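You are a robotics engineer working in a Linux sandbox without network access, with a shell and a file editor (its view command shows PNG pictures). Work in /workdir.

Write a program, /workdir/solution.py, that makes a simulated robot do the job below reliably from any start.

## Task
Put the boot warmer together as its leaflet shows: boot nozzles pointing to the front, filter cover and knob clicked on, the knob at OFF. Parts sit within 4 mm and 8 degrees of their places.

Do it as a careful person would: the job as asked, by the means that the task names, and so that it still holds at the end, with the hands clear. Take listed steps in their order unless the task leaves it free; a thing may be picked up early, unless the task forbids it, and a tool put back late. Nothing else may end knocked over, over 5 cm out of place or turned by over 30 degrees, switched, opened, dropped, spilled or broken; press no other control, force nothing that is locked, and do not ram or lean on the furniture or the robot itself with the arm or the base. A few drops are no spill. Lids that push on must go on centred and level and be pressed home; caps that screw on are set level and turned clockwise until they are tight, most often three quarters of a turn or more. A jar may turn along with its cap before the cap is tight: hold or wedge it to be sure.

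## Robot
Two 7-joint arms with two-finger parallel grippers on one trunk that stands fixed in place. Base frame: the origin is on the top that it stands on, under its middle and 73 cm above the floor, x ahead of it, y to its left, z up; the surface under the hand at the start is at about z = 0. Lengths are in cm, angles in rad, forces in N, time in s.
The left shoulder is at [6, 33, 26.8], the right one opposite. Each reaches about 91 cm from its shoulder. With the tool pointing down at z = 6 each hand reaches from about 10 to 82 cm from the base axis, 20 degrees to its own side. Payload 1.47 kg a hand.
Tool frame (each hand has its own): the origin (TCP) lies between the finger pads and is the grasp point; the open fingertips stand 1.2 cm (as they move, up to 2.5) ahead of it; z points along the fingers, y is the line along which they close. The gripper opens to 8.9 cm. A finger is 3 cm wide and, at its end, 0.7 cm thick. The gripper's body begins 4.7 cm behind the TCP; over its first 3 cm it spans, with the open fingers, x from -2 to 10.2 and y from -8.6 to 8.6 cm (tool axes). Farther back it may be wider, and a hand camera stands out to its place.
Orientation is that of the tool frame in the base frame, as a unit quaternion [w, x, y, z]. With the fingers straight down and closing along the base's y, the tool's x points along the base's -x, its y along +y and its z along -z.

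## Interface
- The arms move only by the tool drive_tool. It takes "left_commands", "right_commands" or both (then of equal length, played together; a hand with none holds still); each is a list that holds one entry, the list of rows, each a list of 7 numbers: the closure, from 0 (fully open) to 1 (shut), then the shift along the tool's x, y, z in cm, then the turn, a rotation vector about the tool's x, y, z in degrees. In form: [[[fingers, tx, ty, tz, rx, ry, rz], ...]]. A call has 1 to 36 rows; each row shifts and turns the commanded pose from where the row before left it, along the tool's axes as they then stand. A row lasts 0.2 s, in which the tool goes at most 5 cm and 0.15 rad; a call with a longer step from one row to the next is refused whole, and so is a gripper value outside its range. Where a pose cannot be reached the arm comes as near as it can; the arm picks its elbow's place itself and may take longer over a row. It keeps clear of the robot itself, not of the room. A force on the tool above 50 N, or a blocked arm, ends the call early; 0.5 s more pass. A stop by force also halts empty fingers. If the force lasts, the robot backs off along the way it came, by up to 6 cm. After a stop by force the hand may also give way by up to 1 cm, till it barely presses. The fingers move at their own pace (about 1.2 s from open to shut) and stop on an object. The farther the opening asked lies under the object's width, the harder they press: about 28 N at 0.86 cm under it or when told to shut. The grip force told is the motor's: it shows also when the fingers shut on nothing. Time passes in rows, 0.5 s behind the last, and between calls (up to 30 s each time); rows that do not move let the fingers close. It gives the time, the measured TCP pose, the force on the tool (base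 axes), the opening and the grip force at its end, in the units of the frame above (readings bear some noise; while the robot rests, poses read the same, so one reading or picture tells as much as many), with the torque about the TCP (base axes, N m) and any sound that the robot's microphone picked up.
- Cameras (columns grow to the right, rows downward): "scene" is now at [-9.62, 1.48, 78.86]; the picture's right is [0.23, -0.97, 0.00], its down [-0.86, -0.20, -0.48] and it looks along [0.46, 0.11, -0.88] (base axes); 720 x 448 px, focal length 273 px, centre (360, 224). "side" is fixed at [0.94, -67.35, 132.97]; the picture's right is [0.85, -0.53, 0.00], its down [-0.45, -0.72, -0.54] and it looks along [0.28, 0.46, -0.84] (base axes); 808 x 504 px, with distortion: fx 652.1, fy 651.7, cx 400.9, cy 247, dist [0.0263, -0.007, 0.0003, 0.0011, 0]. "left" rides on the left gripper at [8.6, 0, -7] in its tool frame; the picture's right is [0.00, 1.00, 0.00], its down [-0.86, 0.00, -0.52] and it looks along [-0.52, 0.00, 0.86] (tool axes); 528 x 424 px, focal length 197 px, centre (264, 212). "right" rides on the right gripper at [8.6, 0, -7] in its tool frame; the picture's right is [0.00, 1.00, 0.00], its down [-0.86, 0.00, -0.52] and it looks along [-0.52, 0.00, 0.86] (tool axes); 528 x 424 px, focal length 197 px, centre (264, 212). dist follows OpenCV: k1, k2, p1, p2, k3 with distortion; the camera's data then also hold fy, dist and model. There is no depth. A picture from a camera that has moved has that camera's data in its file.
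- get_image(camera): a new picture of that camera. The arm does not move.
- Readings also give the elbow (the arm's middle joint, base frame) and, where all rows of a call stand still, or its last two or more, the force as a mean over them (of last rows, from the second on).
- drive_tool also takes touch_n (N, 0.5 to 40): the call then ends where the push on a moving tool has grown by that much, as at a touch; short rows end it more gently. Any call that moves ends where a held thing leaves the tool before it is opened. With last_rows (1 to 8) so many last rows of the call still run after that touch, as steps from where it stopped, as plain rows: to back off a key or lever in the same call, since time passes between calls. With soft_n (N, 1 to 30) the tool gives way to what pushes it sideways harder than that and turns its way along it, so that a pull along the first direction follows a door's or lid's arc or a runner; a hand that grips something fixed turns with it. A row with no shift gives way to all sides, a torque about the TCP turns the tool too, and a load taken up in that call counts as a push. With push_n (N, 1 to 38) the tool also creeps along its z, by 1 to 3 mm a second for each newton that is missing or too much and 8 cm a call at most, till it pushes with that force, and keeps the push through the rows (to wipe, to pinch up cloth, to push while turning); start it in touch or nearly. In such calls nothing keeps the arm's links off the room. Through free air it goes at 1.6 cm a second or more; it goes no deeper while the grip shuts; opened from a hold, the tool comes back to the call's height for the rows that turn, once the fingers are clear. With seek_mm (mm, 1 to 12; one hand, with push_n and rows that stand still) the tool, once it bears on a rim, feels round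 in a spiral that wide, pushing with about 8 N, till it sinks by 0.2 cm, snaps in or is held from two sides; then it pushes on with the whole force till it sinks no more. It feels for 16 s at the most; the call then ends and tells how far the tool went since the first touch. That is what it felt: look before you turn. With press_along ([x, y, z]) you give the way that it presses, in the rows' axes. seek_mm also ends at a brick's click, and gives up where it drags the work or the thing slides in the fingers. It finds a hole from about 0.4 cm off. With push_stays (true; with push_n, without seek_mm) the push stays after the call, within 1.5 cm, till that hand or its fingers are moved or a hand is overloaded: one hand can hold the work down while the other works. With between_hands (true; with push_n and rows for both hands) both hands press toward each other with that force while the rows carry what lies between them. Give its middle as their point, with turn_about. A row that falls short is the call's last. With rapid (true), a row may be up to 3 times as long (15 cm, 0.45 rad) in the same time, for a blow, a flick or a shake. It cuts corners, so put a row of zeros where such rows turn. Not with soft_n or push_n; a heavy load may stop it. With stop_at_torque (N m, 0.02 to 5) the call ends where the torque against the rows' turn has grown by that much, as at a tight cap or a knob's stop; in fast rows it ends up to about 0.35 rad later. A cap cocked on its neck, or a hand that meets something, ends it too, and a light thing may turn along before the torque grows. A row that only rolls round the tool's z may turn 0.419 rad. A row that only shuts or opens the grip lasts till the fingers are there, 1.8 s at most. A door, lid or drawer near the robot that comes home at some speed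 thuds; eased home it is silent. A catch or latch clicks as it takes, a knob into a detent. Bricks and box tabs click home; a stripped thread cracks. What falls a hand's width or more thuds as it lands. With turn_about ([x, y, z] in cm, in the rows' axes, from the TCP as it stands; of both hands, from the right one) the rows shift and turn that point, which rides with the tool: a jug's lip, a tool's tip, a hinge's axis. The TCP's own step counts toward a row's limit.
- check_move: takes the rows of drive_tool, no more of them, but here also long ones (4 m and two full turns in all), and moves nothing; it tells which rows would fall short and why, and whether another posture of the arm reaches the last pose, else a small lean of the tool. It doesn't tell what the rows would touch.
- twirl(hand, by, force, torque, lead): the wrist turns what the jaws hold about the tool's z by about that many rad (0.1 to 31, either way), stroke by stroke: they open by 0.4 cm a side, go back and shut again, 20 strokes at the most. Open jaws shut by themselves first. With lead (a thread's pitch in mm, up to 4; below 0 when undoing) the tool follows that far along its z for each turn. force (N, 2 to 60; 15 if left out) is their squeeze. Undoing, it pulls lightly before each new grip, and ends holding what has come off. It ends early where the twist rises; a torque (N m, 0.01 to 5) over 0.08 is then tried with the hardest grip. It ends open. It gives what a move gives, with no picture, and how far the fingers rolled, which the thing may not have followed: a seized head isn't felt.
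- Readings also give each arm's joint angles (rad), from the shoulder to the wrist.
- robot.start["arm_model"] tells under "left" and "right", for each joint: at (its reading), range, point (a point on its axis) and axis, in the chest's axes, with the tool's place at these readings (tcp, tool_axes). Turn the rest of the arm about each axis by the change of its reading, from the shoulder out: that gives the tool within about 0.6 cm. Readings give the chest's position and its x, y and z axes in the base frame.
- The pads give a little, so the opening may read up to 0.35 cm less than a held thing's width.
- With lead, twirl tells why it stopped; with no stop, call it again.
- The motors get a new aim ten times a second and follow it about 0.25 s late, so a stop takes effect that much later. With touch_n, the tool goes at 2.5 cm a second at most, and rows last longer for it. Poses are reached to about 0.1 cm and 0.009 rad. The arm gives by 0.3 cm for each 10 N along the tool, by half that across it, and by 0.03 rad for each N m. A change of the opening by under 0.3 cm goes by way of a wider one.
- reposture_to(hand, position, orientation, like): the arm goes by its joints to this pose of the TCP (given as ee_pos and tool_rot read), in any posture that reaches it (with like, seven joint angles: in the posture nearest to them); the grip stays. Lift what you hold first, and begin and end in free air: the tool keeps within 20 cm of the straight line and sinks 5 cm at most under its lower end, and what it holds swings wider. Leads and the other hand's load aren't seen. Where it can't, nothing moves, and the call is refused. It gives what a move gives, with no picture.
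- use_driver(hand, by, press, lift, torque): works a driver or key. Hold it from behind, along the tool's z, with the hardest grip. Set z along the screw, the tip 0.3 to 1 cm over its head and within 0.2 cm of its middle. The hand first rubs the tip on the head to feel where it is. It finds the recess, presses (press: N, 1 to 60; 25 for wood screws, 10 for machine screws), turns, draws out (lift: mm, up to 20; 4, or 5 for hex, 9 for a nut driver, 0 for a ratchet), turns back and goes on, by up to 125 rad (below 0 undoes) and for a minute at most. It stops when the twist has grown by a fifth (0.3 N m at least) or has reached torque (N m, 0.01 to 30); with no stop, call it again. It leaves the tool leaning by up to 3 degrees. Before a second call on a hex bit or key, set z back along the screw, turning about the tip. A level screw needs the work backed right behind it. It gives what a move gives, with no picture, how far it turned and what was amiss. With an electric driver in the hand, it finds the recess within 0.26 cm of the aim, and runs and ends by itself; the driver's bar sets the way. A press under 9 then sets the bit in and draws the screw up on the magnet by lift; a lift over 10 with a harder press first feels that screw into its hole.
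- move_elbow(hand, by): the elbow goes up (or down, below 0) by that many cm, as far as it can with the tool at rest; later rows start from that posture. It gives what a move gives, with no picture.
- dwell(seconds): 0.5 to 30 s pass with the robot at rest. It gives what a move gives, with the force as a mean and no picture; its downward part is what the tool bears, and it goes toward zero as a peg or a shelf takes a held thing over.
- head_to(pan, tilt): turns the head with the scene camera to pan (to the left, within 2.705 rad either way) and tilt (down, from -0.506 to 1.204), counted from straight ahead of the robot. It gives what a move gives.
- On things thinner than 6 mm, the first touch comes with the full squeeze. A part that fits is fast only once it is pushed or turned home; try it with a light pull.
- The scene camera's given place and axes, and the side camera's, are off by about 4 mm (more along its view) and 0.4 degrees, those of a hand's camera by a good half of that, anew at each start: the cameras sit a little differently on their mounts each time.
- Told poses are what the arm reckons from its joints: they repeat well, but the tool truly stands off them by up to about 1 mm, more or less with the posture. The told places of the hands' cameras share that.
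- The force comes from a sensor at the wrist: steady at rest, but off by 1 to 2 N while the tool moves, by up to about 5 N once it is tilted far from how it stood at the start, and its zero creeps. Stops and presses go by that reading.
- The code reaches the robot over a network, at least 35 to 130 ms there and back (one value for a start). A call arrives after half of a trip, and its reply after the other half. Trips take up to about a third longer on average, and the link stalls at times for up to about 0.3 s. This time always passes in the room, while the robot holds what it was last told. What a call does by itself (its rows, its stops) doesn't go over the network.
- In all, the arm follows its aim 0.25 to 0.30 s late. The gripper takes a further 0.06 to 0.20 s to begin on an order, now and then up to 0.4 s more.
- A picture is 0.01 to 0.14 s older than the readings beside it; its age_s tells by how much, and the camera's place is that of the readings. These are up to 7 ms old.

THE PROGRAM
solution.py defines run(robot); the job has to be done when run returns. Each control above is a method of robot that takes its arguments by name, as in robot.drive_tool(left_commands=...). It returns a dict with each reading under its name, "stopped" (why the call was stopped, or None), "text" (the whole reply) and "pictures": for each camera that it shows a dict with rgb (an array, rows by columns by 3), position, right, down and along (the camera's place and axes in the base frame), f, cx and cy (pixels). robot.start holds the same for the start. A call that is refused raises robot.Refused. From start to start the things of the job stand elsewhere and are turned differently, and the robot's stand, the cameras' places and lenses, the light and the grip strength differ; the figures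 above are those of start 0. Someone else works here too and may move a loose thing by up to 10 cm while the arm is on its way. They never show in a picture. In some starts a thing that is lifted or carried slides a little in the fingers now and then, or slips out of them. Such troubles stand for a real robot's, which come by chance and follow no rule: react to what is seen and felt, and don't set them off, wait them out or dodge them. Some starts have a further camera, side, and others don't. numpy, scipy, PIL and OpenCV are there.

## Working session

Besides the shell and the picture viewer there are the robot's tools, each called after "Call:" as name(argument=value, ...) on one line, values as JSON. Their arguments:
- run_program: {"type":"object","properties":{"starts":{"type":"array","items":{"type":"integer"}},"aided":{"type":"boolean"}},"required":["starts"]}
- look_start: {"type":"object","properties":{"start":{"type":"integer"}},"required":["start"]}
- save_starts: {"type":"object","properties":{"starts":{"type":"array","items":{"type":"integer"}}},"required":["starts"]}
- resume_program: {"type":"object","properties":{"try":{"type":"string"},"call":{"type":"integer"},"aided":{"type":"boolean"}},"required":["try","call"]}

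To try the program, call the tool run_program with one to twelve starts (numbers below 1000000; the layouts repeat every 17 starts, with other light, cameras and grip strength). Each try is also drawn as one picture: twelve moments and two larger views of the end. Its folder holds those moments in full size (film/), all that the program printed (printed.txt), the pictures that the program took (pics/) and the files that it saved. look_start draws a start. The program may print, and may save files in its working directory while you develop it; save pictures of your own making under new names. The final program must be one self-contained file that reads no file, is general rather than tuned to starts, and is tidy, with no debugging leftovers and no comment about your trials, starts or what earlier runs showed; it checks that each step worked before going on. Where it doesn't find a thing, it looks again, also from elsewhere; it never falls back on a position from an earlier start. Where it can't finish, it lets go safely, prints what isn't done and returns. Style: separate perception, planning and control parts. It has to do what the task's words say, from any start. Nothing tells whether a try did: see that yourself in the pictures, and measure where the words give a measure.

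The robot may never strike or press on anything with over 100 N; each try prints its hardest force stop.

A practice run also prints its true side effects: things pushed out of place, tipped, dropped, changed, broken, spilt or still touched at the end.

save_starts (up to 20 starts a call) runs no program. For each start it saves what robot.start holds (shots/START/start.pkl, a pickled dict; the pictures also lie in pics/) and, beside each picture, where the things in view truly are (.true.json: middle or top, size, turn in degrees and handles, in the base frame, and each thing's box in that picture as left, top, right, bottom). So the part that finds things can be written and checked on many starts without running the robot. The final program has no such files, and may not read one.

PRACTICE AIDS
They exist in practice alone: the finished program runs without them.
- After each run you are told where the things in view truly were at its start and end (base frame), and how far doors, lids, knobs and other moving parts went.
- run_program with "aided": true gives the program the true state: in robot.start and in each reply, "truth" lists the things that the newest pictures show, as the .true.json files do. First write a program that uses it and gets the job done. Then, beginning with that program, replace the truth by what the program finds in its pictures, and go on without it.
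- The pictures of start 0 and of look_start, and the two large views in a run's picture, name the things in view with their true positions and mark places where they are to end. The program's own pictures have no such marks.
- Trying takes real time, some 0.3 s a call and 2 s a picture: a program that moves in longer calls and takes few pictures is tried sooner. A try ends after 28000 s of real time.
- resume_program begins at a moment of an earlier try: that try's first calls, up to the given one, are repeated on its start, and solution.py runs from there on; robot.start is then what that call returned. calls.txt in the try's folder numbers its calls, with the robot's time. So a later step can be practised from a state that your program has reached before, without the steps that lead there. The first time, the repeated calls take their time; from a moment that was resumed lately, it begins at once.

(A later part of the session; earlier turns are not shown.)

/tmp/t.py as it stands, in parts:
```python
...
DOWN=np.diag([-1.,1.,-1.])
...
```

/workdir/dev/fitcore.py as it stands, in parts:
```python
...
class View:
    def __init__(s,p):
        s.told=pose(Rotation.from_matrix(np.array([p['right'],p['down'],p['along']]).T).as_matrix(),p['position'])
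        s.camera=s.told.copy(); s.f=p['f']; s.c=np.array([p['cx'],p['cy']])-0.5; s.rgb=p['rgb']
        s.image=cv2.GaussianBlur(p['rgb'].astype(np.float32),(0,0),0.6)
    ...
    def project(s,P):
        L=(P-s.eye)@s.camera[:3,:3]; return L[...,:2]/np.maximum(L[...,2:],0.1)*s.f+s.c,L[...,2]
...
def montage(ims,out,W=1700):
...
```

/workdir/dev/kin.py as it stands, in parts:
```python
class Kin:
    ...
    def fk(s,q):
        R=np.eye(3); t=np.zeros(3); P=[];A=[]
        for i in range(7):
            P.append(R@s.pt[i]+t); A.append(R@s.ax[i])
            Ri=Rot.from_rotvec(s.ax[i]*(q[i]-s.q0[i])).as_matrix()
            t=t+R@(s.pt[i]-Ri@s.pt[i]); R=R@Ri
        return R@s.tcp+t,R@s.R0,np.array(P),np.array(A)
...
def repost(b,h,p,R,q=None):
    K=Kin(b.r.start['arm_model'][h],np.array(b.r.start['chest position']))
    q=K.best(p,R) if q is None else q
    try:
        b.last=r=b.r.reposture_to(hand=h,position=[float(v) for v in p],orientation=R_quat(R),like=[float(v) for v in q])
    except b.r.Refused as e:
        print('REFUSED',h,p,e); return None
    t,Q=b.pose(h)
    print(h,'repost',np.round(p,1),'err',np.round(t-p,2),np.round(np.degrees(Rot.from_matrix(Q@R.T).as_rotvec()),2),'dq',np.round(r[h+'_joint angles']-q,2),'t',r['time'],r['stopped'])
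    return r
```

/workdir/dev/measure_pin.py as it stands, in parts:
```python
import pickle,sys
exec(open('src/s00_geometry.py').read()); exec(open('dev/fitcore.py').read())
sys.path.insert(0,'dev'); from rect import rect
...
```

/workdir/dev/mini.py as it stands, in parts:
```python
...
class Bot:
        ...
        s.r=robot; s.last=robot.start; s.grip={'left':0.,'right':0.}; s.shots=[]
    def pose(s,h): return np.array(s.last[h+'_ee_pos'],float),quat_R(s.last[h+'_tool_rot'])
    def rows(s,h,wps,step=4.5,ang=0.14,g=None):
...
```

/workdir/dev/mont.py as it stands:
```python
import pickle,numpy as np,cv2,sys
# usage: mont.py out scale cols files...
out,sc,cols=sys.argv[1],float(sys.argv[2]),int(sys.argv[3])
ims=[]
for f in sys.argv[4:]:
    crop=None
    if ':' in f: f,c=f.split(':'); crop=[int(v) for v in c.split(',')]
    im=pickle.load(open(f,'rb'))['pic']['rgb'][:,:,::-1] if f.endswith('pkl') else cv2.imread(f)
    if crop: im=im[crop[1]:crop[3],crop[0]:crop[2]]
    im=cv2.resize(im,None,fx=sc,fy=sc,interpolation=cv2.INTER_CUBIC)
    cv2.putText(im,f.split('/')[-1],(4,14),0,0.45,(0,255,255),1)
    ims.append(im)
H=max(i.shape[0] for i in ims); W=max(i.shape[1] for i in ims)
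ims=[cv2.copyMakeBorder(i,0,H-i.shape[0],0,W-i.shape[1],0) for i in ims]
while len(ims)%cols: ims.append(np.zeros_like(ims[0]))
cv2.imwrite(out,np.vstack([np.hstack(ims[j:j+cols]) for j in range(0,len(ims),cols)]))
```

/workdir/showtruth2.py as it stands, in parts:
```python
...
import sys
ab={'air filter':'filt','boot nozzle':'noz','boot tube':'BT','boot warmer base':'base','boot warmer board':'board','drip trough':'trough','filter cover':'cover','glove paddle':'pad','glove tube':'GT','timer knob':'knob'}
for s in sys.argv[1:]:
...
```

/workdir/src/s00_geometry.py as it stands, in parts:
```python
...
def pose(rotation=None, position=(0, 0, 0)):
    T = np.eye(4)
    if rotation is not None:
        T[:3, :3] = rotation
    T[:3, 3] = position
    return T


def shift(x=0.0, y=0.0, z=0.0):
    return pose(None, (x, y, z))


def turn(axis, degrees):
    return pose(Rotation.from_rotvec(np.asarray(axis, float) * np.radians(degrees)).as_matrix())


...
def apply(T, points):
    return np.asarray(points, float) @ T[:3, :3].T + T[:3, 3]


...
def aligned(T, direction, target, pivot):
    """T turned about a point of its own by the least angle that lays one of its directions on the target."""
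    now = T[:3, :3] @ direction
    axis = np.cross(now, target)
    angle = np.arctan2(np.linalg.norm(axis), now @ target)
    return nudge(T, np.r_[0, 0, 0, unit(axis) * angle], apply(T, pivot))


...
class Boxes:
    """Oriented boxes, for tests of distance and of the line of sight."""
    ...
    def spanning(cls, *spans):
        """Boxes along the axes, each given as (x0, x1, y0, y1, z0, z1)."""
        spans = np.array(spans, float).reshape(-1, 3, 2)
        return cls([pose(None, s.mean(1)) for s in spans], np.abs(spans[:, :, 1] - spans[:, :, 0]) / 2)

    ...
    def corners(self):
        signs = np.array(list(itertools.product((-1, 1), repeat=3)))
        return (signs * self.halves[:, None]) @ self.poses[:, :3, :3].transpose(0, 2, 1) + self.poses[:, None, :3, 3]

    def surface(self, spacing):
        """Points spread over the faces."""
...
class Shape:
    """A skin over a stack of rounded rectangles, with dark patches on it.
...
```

```bash
cd /workdir; grep -v -E "repost|grip 0" runs/006_start0/printed.txt | sed 's/STOP stopped in row \([0-9]*\) (\(left\|right\) hand): the force on the tool changed by as much as was asked; the commanded pose now lies on the row.s line, as far along as the tool got/TOUCH \1/' | cut -c1-420
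```

```text
===== gt
left go [34.1  28.6  10.27] err [-0.06  0.   -0.04] [0.   0.   0.15] F [-0.1, -0.1, 0.0] [0.01, -0.01, 0.0] t 13.0 {}
left grip 1 2.97 27.9
left go [35.4  14.2  18.27] err [-0.06 -0.01 -0.01] [ 0.    0.   -0.16] F [0.0, 0.0, -0.2] [0.01, 0.02, 0.0] t 19.4 {}
left go [35.43 14.2  18.27] err [ 0.    0.03 -0.04] [ 0.08  0.08 -0.16] F [0.0, -0.1, -0.2] [0.02, 0.0, 0.0] t 20.3 {}
left go [35.46 14.2  18.27] err [-0.04  0.02 -0.04] [ 0.08  0.08 -0.32] F [0.0, -0.1, -0.3] [0.02, 0.01, 0.0] t 21.1 {}
left go [35.49 14.2  18.27] err [-0.07  0.02 -0.04] [ 0.08  0.08 -0.32] F [0.0, -0.2, -0.2] [0.04, 0.01, 0.0] t 21.9 {}
left go [35.52 14.2  18.27] err [ 0.02  0.06 -0.03] [ 0.08  0.08 -0.16] F [-0.1, -0.1, -0.5] [0.01, -0.01, 0.0] t 22.8 {}
left go [35.4  14.2  18.27] err [-0.03  0.02 -0.02] [ 0.08  0.08 -0.32] F [0.1, -0.1, -0.2] [0.01, 0.02, 0.0] t 23.6 {}
left go [35.4  14.2  18.27] err [-0.01  0.03 -0.02] [ 0.08  0.08 -0.32] F [0.1, 0.0, -0.4] [0.01, 0.01, 0.0] t 24.4 {}
left go [35.4  14.2  18.27] err [-0.01  0.03 -0.02] [ 0.08  0.08 -0.32] F [0.1, -0.1, -0.4] [0.01, 0.02, 0.0] t 25.2 {}
left go [35.4  14.2  14.87] err [ 0.04 -0.01  0.15] [ 0.08  0.08 -0.16] F [-0.4, 0.0, 2.5] [0.06, 0.01, 0.01] t 28.6 {}
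sunk 2.247174773134656
left push {'push_n': 5} moved [ 0.01 -0.01  0.  ] at [35.45 14.18 15.02] F [-1.4, 0.6, 4.9] [0.08, 0.07, 0.02] t 30.8 {}
sunk 2.247174773134656
[35.43 14.19 15.01]
[('glove tube', [35.4, 14.2, 10.8], 180.0, 0, [6.0, 15.6])]
===== pad
left go [32.8 21.3  9.7] err [-0.04 -0.01  0.05] [-0.06 -0.1   0.07] F [-0.1, 0.0, 0.2] [0.0, -0.01, 0.0] t 43.9 {}
left grip 1 1.78 27.9
left go [35.6 14.2 25.1] err [-0.03  0.01  0.04] [0.   0.16 0.  ] F [-0.1, 0.2, -0.2] [-0.04, 0.0, -0.01] t 52.1 {}
left go [35.6 14.2 21.7] err [ 0.   -0.03  0.24] [0.08 0.24 0.  ] F [-1.4, 0.6, 3.9] [0.05, 0.12, 0.01] t 55.6 {}
sunk 2.16
left push {'push_n': 5} moved [ 0.   -0.02  0.  ] at [35.6  14.15 21.94] F [-1.5, 0.8, 4.5] [0.08, 0.15, 0.02] t 57.8 {}
sunk 2.16
[35.58 14.16 21.94]
[('glove tube', [35.4, 14.2, 10.8], -180.0, 0, [6.0, 15.6]), ('glove paddle', [35.5, 14.2, 18.2], 90.0, 0, [13.4, 22.9])]
===== filter
left go [27.4 36.5  7.6] err [-0.05  0.04  0.  ] [-0.16  0.    0.16] F [0.0, 0.1, -0.1] [-0.03, 0.0, 0.0] t 70.8 {}
left grip 1 1.4 27.5
left go [33.9  6.2 16. ] err [-0.18 -0.41  0.19] [ 0.16 -0.16 -0.08] F [-1.6, -4.4, 3.1] [0.1, -0.03, 0.04] t 77.1 {}
TOUCH 9
left go [33.9  6.2 10.6] err [-0.08 -0.57  4.03] [-0.   -0.32 -0.16] F [-0.2, -0.4, 0.1] [0.01, 0.0, 0.02] t 79.5 {}
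sunk 0.36636243346451636
STOP stopped in row 3 (left hand): it sank and bears again, or is held from two sides; the commanded pose is now the measured one
left push {'push_n': 10, 'seek_mm': 4} moved [-0.12 -0.1  -3.37] at [33.7   5.53 11.26] F [-0.9, 0.1, 1.1] [0.03, 0.0, 0.02] t 85.3 {'the left tool went since the first touch': [-0.11, 0.0, -0.63]}
sunk 3.7363624334645174
left push {'push_n': 5} moved [ 0.09 -0.06 -0.01] at [33.79  5.47 11.25] F [-1.3, 0.7, 4.7] [0.13, 0.0, 0.03] t 87.5 {}
sunk 3.746362433464517
[33.78  5.47 11.26]
[]
===== cover
left go [27.4  25.    4.27] err [ 0.01 -0.02  0.01] [ 0.24 -0.08 -0.16] F [0.1, 0.1, 0.1] [-0.02, 0.02, 0.01] t 98.0 {}
left grip 1 3.01 27.6
left go [33.9   6.2  14.27] err [ 0.26 -0.34  1.44] [-0.97  0.   -0.32] F [-4.3, 3.8, 25.9] [-0.22, 0.37, -0.1] t 104.2 {}
TOUCH 3
left go [33.9   6.2  11.07] err [ 0.29 -0.39  4.29] [-0.89  0.08 -0.32] F [0.0, 0.1, -0.1] [-0.03, 0.02, 0.01] t 105.6 {}
sunk -2.092825226865342
left push {'push_n': 25, 'seek_mm': 4} moved [-0.22  0.42 -0.24] at [33.97  6.23 15.12] F [1.1, -0.6, 7.7] [0.02, -0.01, -0.02] t 122.9 {'the left tool went since the first touch': [-0.35, 0.49, -0.21]}
sunk -1.8528252268653418
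left push {'push_n': 25} moved [ 0.18  0.   -0.02] at [34.15  6.23 15.1 ] F [-2.0, 7.8, 25.5] [0.18, 0.06, -0.06] t 125.1 {}
sunk -1.8328252268653422
TOUCH 2
left go [34.15  6.23 15.8 ] err [-0.03  0.02 -0.65] [ 0.08 -0.08  0.  ] F [0.1, 0.0, 0.7] [-0.01, 0.01, -0.01] t 126.3 {}
left push {'push_n': 25} moved [ 0.21 -0.07 -0.04] at [34.33  6.18 15.11] F [-4.2, 9.7, 24.1] [0.17, 0.24, -0.14] t 128.5 {}
[34.32  6.2  15.15]
[('filter cover', [34.3, 6.0, 15.2], -92.0, 73, [10.9, 19.4])]
===== knob
right go [ 26.7  -39.2    4.29] err [-0.04  0.04  0.02] [ 0.11  0.02 -0.04] F [-0.2, 0.0, -0.2] [-0.02, -0.05, 0.01] t 141.9 {}
right grip 1 3.08 27.8
right go [33.9  -3.2  13.39] err [-0.03  0.   -0.04] [ 0.11 -0.23  0.34] F [-0.3, -0.3, -0.3] [0.03, -0.07, 0.01] t 149.4 {}
TOUCH 4
right go [33.9  -3.2  11.09] err [0.01 0.1  1.99] [ 0.23 -0.23  0.34] F [-0.3, -0.7, 1.1] [0.07, -0.05, 0.0] t 150.9 {}
sunk -0.6945647392390075
STOP stopped in row 3 (right hand): it sank and bears again, or is held from two sides; the commanded pose is now the measured one
right push {'push_n': 25, 'seek_mm': 4} moved [-0.11 -0.39 -2.13] at [33.8  -3.49 10.95] F [-0.2, -0.7, 0.9] [0.04, -0.03, 0.01] t 162.3 {'the right tool went since the first touch': [-0.22, -0.34, -2.09]}
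sunk 1.4354352607609933
right push {'push_n': 25} moved [ 0.19  0.19 -0.27] at [33.99 -3.3  10.68] F [-3.6, -6.1, 23.5] [-0.15, 0.11, 0.05] t 164.5 {}
sunk 1.7054352607609928
TOUCH 2
right go [33.99 -3.3  11.38] err [-0.14 -0.04 -0.69] [0.11 0.   0.  ] F [-0.5, 2.5, -0.1] [0.07, -0.06, 0.0] t 165.6 {}
right push {'push_n': 25} moved [ 0.05  0.03 -0.02] at [33.9  -3.31 10.67] F [-7.3, -6.1, 25.3] [-0.24, 0.17, 0.02] t 167.8 {}
[33.88 -3.33 10.61]
[('timer knob', [33.6, -3.5, 9.2], -90.0, 0, [8.2, 10.1]), ('boot warmer base', [33.9, -1.7, 5.3], -90.0, 0, [1.2, 9.3])]
===== trough
right go [ 22.5  -26.5    4.84] err [0.02 0.   0.03] [-0.11  0.03  0.06] F [-0.2, -0.2, -0.1] [0.01, -0.04, 0.01] t 179.3 {}
right grip 1 4.41 27.4
right go [27.6   2.   12.84] err [0.   0.02 0.05] [0.08 0.08 0.16] F [-0.4, -0.2, -0.2] [0.02, -0.08, 0.0] t 186.7 {}
TOUCH 6
right go [27.6   2.   10.44] err [0.   0.   1.43] [0.08 0.08 0.16] F [-0.2, -0.4, 0.1] [0.07, -0.04, -0.01] t 188.5 {}
sunk -0.025844313645045247
right push {'push_n': 10, 'seek_mm': 4} moved [ 0.15  0.06 -0.05] at [27.75  2.06 11.82] F [-0.5, 2.0, 7.0] [0.09, -0.01, -0.05] t 205.8 {'the right tool went since the first touch': [0.11, -0.01, -0.01]}
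sunk 0.024155686354953687
right push {'push_n': 5} moved [-0.03 -0.09  0.01] at [27.72  1.97 11.83] F [-0.5, 1.0, 4.6] [0.14, 0.02, 0.0] t 208.0 {}
sunk 0.0141556863549539
[27.72  1.96 11.83]
[('drip trough', [27.7, 2.0, 9.4], -90.0, 0, [8.2, 10.6])]
===== bt1
right go [ 46.5  -18.3   11.37] err [0.01 0.01 0.  ] [-0.03 -0.11 -0.18] F [-0.2, -0.4, -0.2] [0.04, -0.04, 0.01] t 220.3 {}
right grip 1 4.17 27.4
right go [41.25 -3.05 19.37] err [-0.03  0.03 -0.03] [ 0.11  0.23 -0.11] F [-0.3, -0.2, -0.6] [0.01, -0.06, 0.0] t 227.5 {}
TOUCH 7
right go [41.25 -3.05 15.97] err [0.03 0.05 2.39] [ 0.11  0.11 -0.11] F [-0.4, -0.2, 0.4] [-0.02, -0.08, 0.01] t 229.6 {}
sunk 0.007494760127855216
right push {'push_n': 10, 'seek_mm': 4} moved [ 0.01  0.17 -0.01] at [41.29 -2.83 18.35] F [0.5, -0.9, 7.2] [-0.05, -0.09, 0.0] t 246.8 {'the right tool went since the first touch': [-0.04, 0.14, -0.01]}
sunk 0.017494760127853226
right push {'push_n': 10} moved [0.01 0.   0.  ] at [41.3  -2.83 18.35] F [-1.3, -1.4, 10.1] [-0.09, 0.13, 0.01] t 249.0 {}
sunk 0.017494760127853226
[41.28 -2.83 18.35]
[('boot tube', [41.3, -2.8, 13.6], 90.0, 0, [8.2, 19.0])]
===== bt2
right go [ 46.8  -32.4   11.37] err [0.04 0.   0.03] [-0.02  0.11  0.1 ] F [-0.2, -0.3, -0.1] [0.03, -0.05, 0.02] t 259.1 {}
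right grip 1 4.17 27.3
right go [41.1  -3.1  27.97] err [0.15 0.04 1.1 ] [-0.   -0.34  0.11] F [-1.9, -1.7, 17.3] [-0.38, 0.19, -0.01] t 266.4 {}
TOUCH 3
right go [41.1  -3.1  24.57] err [0.11 0.04 4.5 ] [ 0.11 -0.11  0.11] F [-0.3, -0.6, 1.5] [-0.05, -0.06, 0.01] t 267.7 {}
sunk -2.102505239872144
STOP stopped in row 3 (right hand): it sank and bears again, or is held from two sides; the commanded pose is now the measured one
right push {'push_n': 10, 'seek_mm': 4} moved [ 0.1   0.25 -2.15] at [41.31 -2.81 26.92] F [-0.2, -0.4, 0.6] [0.05, -0.08, 0.01] t 276.7 {'the right tool went since the first touch': [0.12, 0.29, -2.15]}
sunk 0.04749476012785436
right push {'push_n': 10} moved [ 0.1   0.06 -0.01] at [41.41 -2.75 26.91] F [-1.9, -1.9, 8.8] [-0.13, 0.13, 0.01] t 278.9 {}
sunk 0.057494760127855926
[41.39 -2.77 26.91]
[('boot tube', [41.2, -2.9, 13.6], 90.0, 0, [8.2, 19.0]), ('boot tube', [41.2, -2.8, 22.2], -180.0, 0, [16.8, 27.6])]
===== noz
right go [ 39.5  -37.     7.72] err [-0.04 -0.02 -0.05] [0.23 0.11 0.11] F [-0.3, -0.3, -0.2] [0.03, -0.07, 0.02] t 292.9 {}
right grip 1 4.58 27.2
right go [40.5  -3.2  32.92] err [ 0.07 -0.05  1.07] [ 0.46 -0.11  0.11] F [-2.3, -2.0, 16.6] [-0.24, 0.23, 0.03] t 300.6 {}
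TOUCH 3
right go [40.5  -3.2  29.52] err [ 0.11 -0.06  4.47] [ 0.23 -0.23  0.11] F [-0.2, -0.2, 1.0] [-0.04, -0.03, 0.03] t 301.9 {}
sunk -2.0711655412111227
right push {'push_n': 10, 'seek_mm': 4} moved [-0.02 -0.04 -0.03] at [40.59 -3.3  33.96] F [-0.1, 0.3, 7.3] [0.02, -0.08, 0.01] t 319.1 {'the right tool went since the first touch': [0.05, -0.03, 0.0]}
sunk -2.0411655412111216
right push {'push_n': 10} moved [-0.02  0.02 -0.01] at [40.57 -3.28 33.95] F [-0.2, 0.2, 10.1] [0.07, -0.04, 0.02] t 321.3 {}
sunk -2.0311655412111236
[40.55 -3.18 33.99]
[('boot tube', [41.2, -2.8, 13.6], 91.0, 0, [8.2, 19.0]), ('boot tube', [41.2, -2.8, 22.2], -179.0, 0, [16.8, 27.6]), ('boot nozzle', [39.1, -3.3, 31.1], -90.0, 0, [27.6, 34.6])]
right go [ 38 -36  38] err [ 0.05  0.02 -0.45] [-0.23  0.69  0.11] F [0.1, -0.1, 0.0] [0.0, -0.01, 0.02] t 328.5 {}
```

```bash
cd /workdir; R=runs/006_start0; python3 dev/mont.py pics/a.png 1.0 6 $(for n in gt pad filter cover knob trough bt1 bt2 noz; do for i in pre hover; do echo $R/${n}_$i.pkl:120,30,408,300; done; done)
```

```text
(no output)
```

View /workdir/pics/a.png

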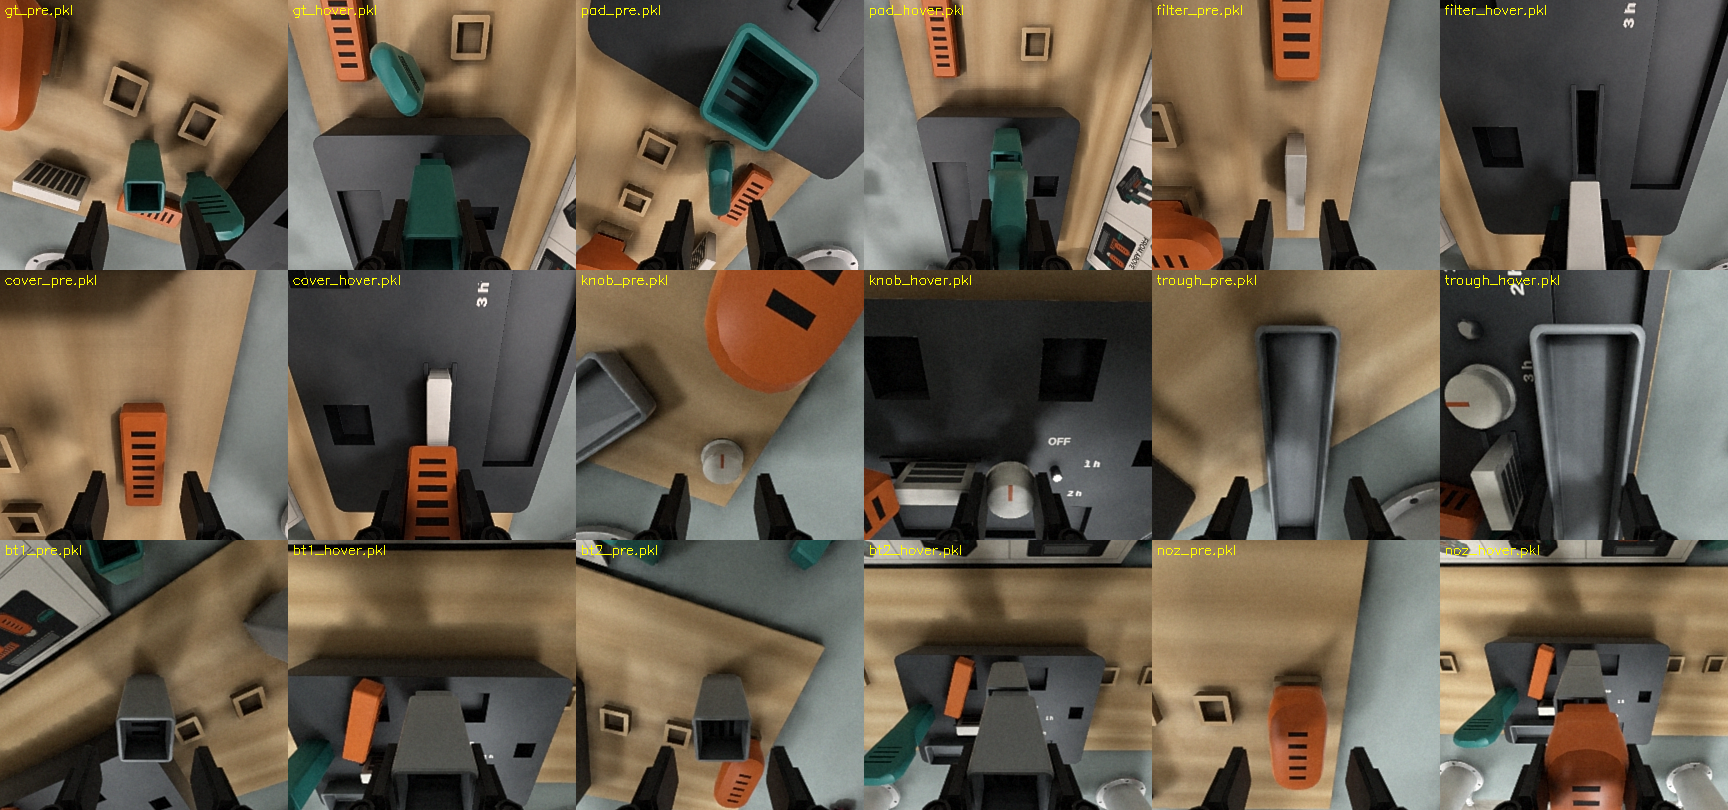

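```bash
cd /workdir; cat > src/s10_models.py <<'E'

# ======================================================================================
# Models: the parts, the base, the things around them, and the hand
# ======================================================================================

PLUG = 2.2  # length of every square plug
BASE_TOP = 7.0
BOARD_TOP = 1.2


@dataclass
class Kind:
    """A kind of part. Its frame has the origin at the foot, and the base's axes once it is fitted.

    A grip is (closing axis, width, points of the part that may lie between the pads).
    """
    name: str
    colour: str
    shape: Shape
    boxes: Boxes
    symmetries: list
    grips: list
    mass_centre: tuple
    skin: np.ndarray = field(init=False)
    rests: list = field(init=False)

    def __post_init__(self):
        self.skin = self.boxes.surface(0.9)
        self.rests = self._resting_poses()

    def _resting_poses(self):
        """The poses in which the part can lie on level ground, its middle over the origin."""
        vertices, rests = self.shape.vertices, []
        hull = ConvexHull(vertices)
        planes = hull.equations[np.unique(hull.equations.round(2), axis=0, return_index=True)[1]]
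        for plane in sorted(planes, key=lambda p: p[2]):
            down = plane[:3]
            T = turn(X, 180) if down[2] > 0.999 else aligned(pose(), down, -Z, (0, 0, 0))
            foot = apply(T, vertices[vertices @ down + plane[3] > -0.06])[:, :2]
            margin = -(ConvexHull(foot, qhull_options="QJ").equations @ [*apply(T, self.mass_centre)[:2], 1]).max()
            known = any((R @ S)[2, :3] @ -down > 0.95 for R in rests for S in self.symmetries)
            if margin > 0.15 and not known:
                x, y, _ = apply(T, self.shape.middle)
                rests.append(shift(-x, -y, -apply(T, vertices)[:, 2].min()) @ T)
        return rests


def row_of(count, pitch, along, middle, u, v):
    return [(np.array(middle) + along * pitch * (i - (count - 1) / 2), u, v) for i in range(count)]


def plug_rings(half):
    return [(0, half - 0.08, half - 0.08, 0.12), (0.15, half, half, 0.12), (PLUG, half, half, 0.12)]


def spins(count):
    return [turn(Z, 360 * k / count) for k in range(count)]


def tube(name, colour, half, plug, length):
    mouth = plug + 0.16
    shape = Shape(plug_rings(plug) + [(PLUG, half, half, 0.36), (length, half, half, 0.36),
                                      (length, mouth, mouth, 0.05), (length - PLUG, mouth, mouth, 0.05)],
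                  creases=(3, 5))
    points = [(0, 0, length - depth) for depth in (1.6, 2.6, 3.8, 5.0, 6.2)]
    return Kind(name, colour, shape,
                Boxes.spanning((-half, half, -half, half, PLUG, length), (-plug, plug, -plug, plug, 0, PLUG)),
                spins(4), [(X, 2 * half, points), (Y, 2 * half, points)], (0, 0, length / 2))


BOOT_TUBE = tube("boot tube", "grey", 2.1, 1.69, 10.8)
GLOVE_TUBE = tube("glove tube", "teal", 1.5, 1.1, 9.6)
PADDLE = Kind(
    "glove paddle", "teal",
    Shape(plug_rings(1.1) + [(PLUG, 1.5, 1.5, 0.3), (2.75, 1.5, 1.5, 0.3), (4.8, 0.9, 2.6, 0.85),
                             (8.0, 0.9, 2.6, 0.85), (9.0, 0.8, 2.1, 0.75), (9.5, 0.52, 1.07, 0.45)],
          creases=(3,), steps=4,
          patches=[p for s in (1, -1) for p in row_of(4, 0.8, Z, (s * 0.91, 0, 6.4), (0, s * 1.4, 0), (0, 0, 0.16))]),
    Boxes.spanning((-0.9, 0.9, -2.6, 2.6, 4.2, 8.7), (-0.8, 0.8, -1.8, 1.8, 8.7, 9.5),
                   (-1.4, 1.4, -1.7, 1.7, PLUG, 4.2), (-1.1, 1.1, -1.1, 1.1, 0, PLUG)),
    spins(2),
    [(X, 1.8, [(0, y, z) for z in (7.6, 6.6) for y in (0, 0.8, -0.8)]), (Y, 5.2, [(0, 0, 7.2), (0, 0, 6.2)]),
     (X, 2.2, [(0, 0, 0.6)]), (Y, 2.2, [(0, 0, 0.6)])],
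    (0, 0, 4.9))
NOZZLE = Kind(
    "boot nozzle", "orange",
    Shape(plug_rings(1.69) + [(PLUG, 2.1, 2.1, 0.3), (3.46, 2.1, 2.1, 0.3), (4.6, 4.46, 2.3, 2.2, -1.6),
                              (5.72, 4.7, 2.3, 2.25, -1.95), (6.52, 4.44, 2.06, 2.0, -1.78),
                              (7.0, 3.3, 1.22, 1.1, -1.83)],
          creases=(3,), steps=5, patches=row_of(5, 1.1, X, (-1.84, 0, 7.01), (0.2, 0, 0), (0, 0.7, 0))),
    Boxes.spanning((-5.2, 2.0, -2.3, 2.3, 4.1, 7.0), (-6.6, 2.8, -1.5, 1.5, 4.4, 6.7),
                   (-2.1, 2.1, -2.1, 2.1, PLUG, 4.1), (-1.7, 1.7, -1.7, 1.7, 0, PLUG)),
    spins(1),
    [(Y, 4.6, [(-0.6, 0, 5.4), (-1.8, 0, 5.4), (-3.0, 0, 5.4), (-0.4, 0, 4.4)]), (Z, 7.0, [(-0.3, 0, 3.5)])],
    (-1.0, 0, 4.1))
FILTER = Kind(
    "air filter", "white",
    Shape([(0, 0.7, 3.3, 0.07), (5, 0.7, 3.3, 0.07)], creases=(0, 1),
          patches=[p for s in (1, -1) for p in row_of(7, 0.8, Y, (s * 0.71, 0, 2.5), (0, s * 0.28, 0), (0, 0, 1.9))]),
    Boxes.spanning((-0.7, 0.7, -3.3, 3.3, 0, 5)),
    spins(2) + [shift(z=5) @ turn(axis, 180) for axis in (X, Y)],
    [(X, 1.4, [(0, y, z) for z in (4.55, 0.45) for y in (0, 1.5, -1.5)] + [(0, y, 2.5) for y in (2.3, -2.3)]),
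     (Y, 6.6, [(0, 0, z) for z in (4.4, 2.5, 0.6)]), (Z, 5.0, [(0, y, 2.5) for y in (0, 2, -2)])],
    (0, 0, 2.5))
COVER = Kind(
    "filter cover", "orange",
    Shape([(1.9, 1.12, 3.8, 0.02), (0, 1.12, 3.8, 0.02), (0, 1.5, 4.1, 0.28), (2.0, 1.5, 4.1, 0.28),
           (2.2, 1.3, 3.9, 0.15)],
          creases=(1, 2), patches=row_of(7, 0.9, Y, (0, 0, 2.21), (0.8, 0, 0), (0, 0.2, 0))),
    Boxes.spanning((-1.5, 1.5, -4.1, 4.1, 0, 2.2)),
    spins(2),
    [(X, 3.0, [(0, y, 1.3) for y in (0, 1.5, -1.5, 3, -3)]), (Y, 8.2, [(0, 0, 1.3)]),
     (Z, 2.2, [(0, y, 1.1) for y in (0, 3, -3)])],
    (0, 0, 1.3))
KNOB = Kind(
    "timer knob", "white",
    Shape([(z, r, r, r) for z, r in ((1.2, 0.4), (0, 0.4), (0, 1.55), (0.28, 1.55), (0.36, 1.33), (1.87, 1.29))],
          creases=(1, 5), steps=5),
    Boxes([turn(Z, a) @ shift(z=0.95) for a in (0, 45, 90, 135)], [(1.45, 0.6, 0.95)] * 4),
    spins(24),
    [(turn(Z, a)[:3, 0], 3.1, [(0, 0, 1.1)]) for a in range(0, 180, 15)],
    (0, 0, 0.9))
TROUGH = Kind(
    "drip trough", "grey",
    Shape([(0, 2.17, 8.97, 0.4), (2.4, 2.2, 9.0, 0.4), (2.4, 1.93, 8.73, 0.2), (0.3, 1.9, 8.7, 0.2)], creases=(2,)),
    Boxes.spanning((-2.2, 2.2, -9, 9, 0, 2.4)),
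    spins(2),
    [(X, 4.4, [(0, y, 1.7) for y in (0, 2, -2, 4, -4, 6.5, -6.5)]), (Z, 2.4, [(0, y, 1.2) for y in (0, 4, -4)])],
    (0, 0, 1.0))
STOCK = [(NOZZLE, 2), (COVER, 1), (PADDLE, 2), (GLOVE_TUBE, 2), (FILTER, 1), (KNOB, 1), (TROUGH, 1), (BOOT_TUBE, 4)]

# The base's frame lies under its middle: x toward its back, y to the left as seen from its front.
BOOT_SOCKETS = [(6.6, 5.2), (6.6, -5.2)]
GLOVE_SOCKETS = [(1.0, 12.2), (1.0, -12.2)]
FILTER_SLOT, KNOB_PIN, TROUGH_RECESS = (-0.5, 4.2), (-0.5, -5.2), (-6.8, 0.0)
BASE = Shape([(0, 10, 15, 1.2), (BASE_TOP, 10, 15, 1.2)], creases=(1,), steps=4,
             patches=[((*at, BASE_TOP), (a, 0, 0), (0, b, 0)) for at, a, b in
                      [(s, 1.74, 1.74) for s in BOOT_SOCKETS] + [(s, 1.14, 1.14) for s in GLOVE_SOCKETS]
                      + [(TROUGH_RECESS, 2.29, 9.09)]])
BASE_BOXES = Boxes.spanning((-10, 10, -15, 15, 0, BASE_TOP))
BASE_FITTINGS = Boxes.spanning((-1.6, 0.6, 0.5, 7.9, 7, 7.4), (-0.9, -0.1, -5.6, -4.8, 7, 8.1))

BOARD = Shape([(0, 16.5, 44, 0.05), (BOARD_TOP, 16.5, 44, 0.05)])
BOARD_BOXES = Boxes.spanning((-16.5, 16.5, -44, 44, 0, BOARD_TOP))
CRADLES = Boxes([shift(2.1, s * y, 2.0) for s in (1, -1) for y in (20.5, 27.5, 39.0)],
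                [(h, h, 0.8) for _ in range(2) for h in (1.6, 1.6, 2.2)])

# The leaflet is a panel that leans back on a stand. Its frame lies under the panel's lower edge.
LEAFLET_PANEL = turn(Y, 36.0)
LEAFLET = Shape([(0, 0.1, 21, 0.02), (32.7, 0.1, 21, 0.02)], creases=(1,))
LEAFLET_BOXES = (Boxes.spanning((-0.1, 0.5, -21, 21, 0, 32.7)).at(LEAFLET_PANEL)
                 + Boxes.spanning((8, 19.5, -14, 14, 0, 10), (15, 19.5, -14, 14, 10, 20)))

# The robot's own fixed parts: the columns of the arms and the camera mast between them.
COLUMNS = Boxes([shift(6, y, z) @ turn(Z, a) for y in (33, -33) for z in (13, 0.6) for a in (0, 45, 90, 135)],
                [half for _ in range(2) for half in [(4.9, 2.1, 13)] * 4 + [(6.3, 2.6, 0.6)] * 4])
MAST = (Boxes.spanning((-5, 5, -5, 5, 0, 6), (-12, 6, -4, 4, 6, 13))
        + Boxes.spanning((-2, 2, -2, 2, 0, 75)).at(shift(z=12) @ turn(Y, -12)))

OPEN_GAP = 8.89
CAMERA_MOUNT = pose(Rotation.from_matrix(np.array([[0, 1, 0], [-0.8557, 0, -0.5175], [-0.5175, 0, 0.8557]]).T)
                    .as_matrix(), (8.6, 0, -7))


def fingertip(gap):
    """How far the fingertips stand ahead of the TCP; the fingers swing on links 5.5 cm long."""
    return np.sqrt(5.5 ** 2 - (gap / 2 - 0.9) ** 2) - 3.0


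def finger_boxes(gap):
    tip, g = fingertip(gap), gap / 2
    steps = [(1.6, 0.75, 0.7, 0), (1.6, 1.25, 3.6, 0.7), (1.5, 2.4, 5.0, 3.6), (1.5, 3.7, 7.0, 5.0)]
    return Boxes.spanning(*[(-half, half, s * g, s * (g + thick), tip - a, tip - b)
                            for s in (1, -1) for half, thick, a, b in steps])


def palm_boxes(gap):
    wide = max(gap / 2 + 3.9, 5.0)
    return (Boxes.spanning((-1.5, 1.5, -wide, wide, -9.5, -4.7), (-2.1, 2.1, -4, 4, -7.7, -4.7),
                           (-3.2, 3.2, -5, 5, -11, -7.7), (-3.9, 3.9, -4.3, 4.3, -15, -11))
            + Boxes.spanning((-1.5, 1.5, -1.5, 1.5, -3.3, -0.1)).at(CAMERA_MOUNT)
            + Boxes.spanning((-0.6, 0.6, -0.6, 0.6, 0, 9)).at(shift(9, 0, -9) @ turn(Y, -135)))


def hand_boxes(gap):
    return finger_boxes(gap) + palm_boxes(gap)

E
cat > dev/chk_models.py <<'E'
import pickle,sys,json
for f in('s00_geometry','s10_models'): exec(open(f'src/{f}.py').read())
exec(open('dev/fitcore.py').read()); exec(open('dev/kin.py').read().replace('Rot.','Rotation.'))
np.set_printoptions(precision=2,suppress=True,linewidth=160)
for k,_ in STOCK: print(k.name,[(R[2,:3].round(2).tolist()) for R in k.rests],len(k.skin))
def wire(im,v,B,sc,col):
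    C=B.corners()
    for c in C:
        uv,z=v.project(c)
        if z.min()<1: continue
        for i in range(8):
            for b in(1,2,4):
                if not i&b: cv2.line(im,tuple(int(x) for x in (uv[i]+.5)*sc),tuple(int(x) for x in (uv[i|b]+.5)*sc),col,1,cv2.LINE_AA)
ims=[]
for s,cam,box,sc in[(8,'side',(0,0,808,504),1.05),(12,'side',(0,0,808,504),1.05),(15,'scene',(0,0,720,448),1.15),(15,'side',(50,0,600,400),1.4)]:
    st=pickle.load(open(f'shots/{s}/start.pkl','rb')); v=View(st['pictures'][cam]); im=cv2.resize(v.rgb[:,:,::-1],None,fx=sc,fy=sc)
    by={8:-3,12:-18,15:-8}[s]
    wire(im,v,COLUMNS+MAST+CRADLES.at(shift(37.9,by))+LEAFLET_BOXES.at(shift(55.05,by))+Boxes.spanning((-7,75.2,by+55,-150,-0.01,0)),sc,(0,255,0))
    for h in HANDS:
        q=st[h+'_tool_rot']; wire(im,v,hand_boxes(8.89).at(pose(Rotation.from_quat([*q[1:],q[0]]).as_matrix(),st[h+'_ee_pos'])),sc,(0,0,255))
        K=Kin(st['arm_model'][h],np.array(st['chest position'])); P=K.fk(st[h+'_joint angles'])[2]; uv,z=v.project(P)
        for u,zz in zip(uv,z):
            if zz>5: cv2.circle(im,tuple(int(x*sc) for x in u),int(5*v.f/zz*sc),(255,0,0),1)
    ims.append(im[int(box[1]*sc):int(box[3]*sc),int(box[0]*sc):int(box[2]*sc)])
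for f,r in(('bt_0',180),('bt_2',90),('gt_1',135)):
    v=View(pickle.load(open(f'runs/005_start0/{f}.pkl','rb'))['pic']); im=np.clip(cv2.resize(v.rgb[:,:,::-1],None,fx=1.6,fy=1.6)*1.8,0,255).astype(np.uint8); wire(im,v,hand_boxes(4.2 if 'bt' in f else 3).at(shift(38,8,34)@turn(X,-90)@turn(Z,r)@DOWN),1.6,(0,0,255)); ims.append(im[:260,200:650])
montage(ims,'pics/a.png')
E
python3 dev/chk_models.py
```

```text
boot nozzle [[0.0, 0.0, 1.0], [0.72, 0.0, 0.7], [0.69, 0.42, 0.59], [0.69, -0.42, 0.59], [-0.97, 0.0, 0.25], [0.0, 1.0, 0.08], [0.0, -1.0, 0.08], [0.0, 0.5, -0.87], [0.0, -0.5, -0.87], [0.0, 0.0, -1.0]] 584
filter cover [[0.0, 0.0, 1.0], [1.0, 0.0, 0.0], [0.0, 1.0, 0.0], [0.0, 0.0, -1.0]] 166
glove paddle [[0.0, 0.0, 1.0], [0.0, 0.95, 0.31], [0.99, 0.0, -0.11], [0.0, 0.0, -1.0]] 274
glove tube [[0.0, 0.0, 1.0], [1.0, 0.0, 0.0], [0.0, 0.0, -1.0]] 234
air filter [[0.0, 0.0, 1.0], [1.0, 0.0, 0.0], [0.0, 1.0, 0.0]] 154
timer knob [[0.0, 0.0, 1.0], [0.82, 0.55, -0.16], [0.0, 0.0, -1.0]] 216
drip trough [[0.0, 0.0, 1.0], [1.0, 0.0, 0.01], [0.0, 1.0, 0.01], [0.0, 0.0, -1.0]] 352
boot tube [[0.0, 0.0, 1.0], [1.0, 0.0, 0.0], [0.0, 0.0, -1.0]] 334
```

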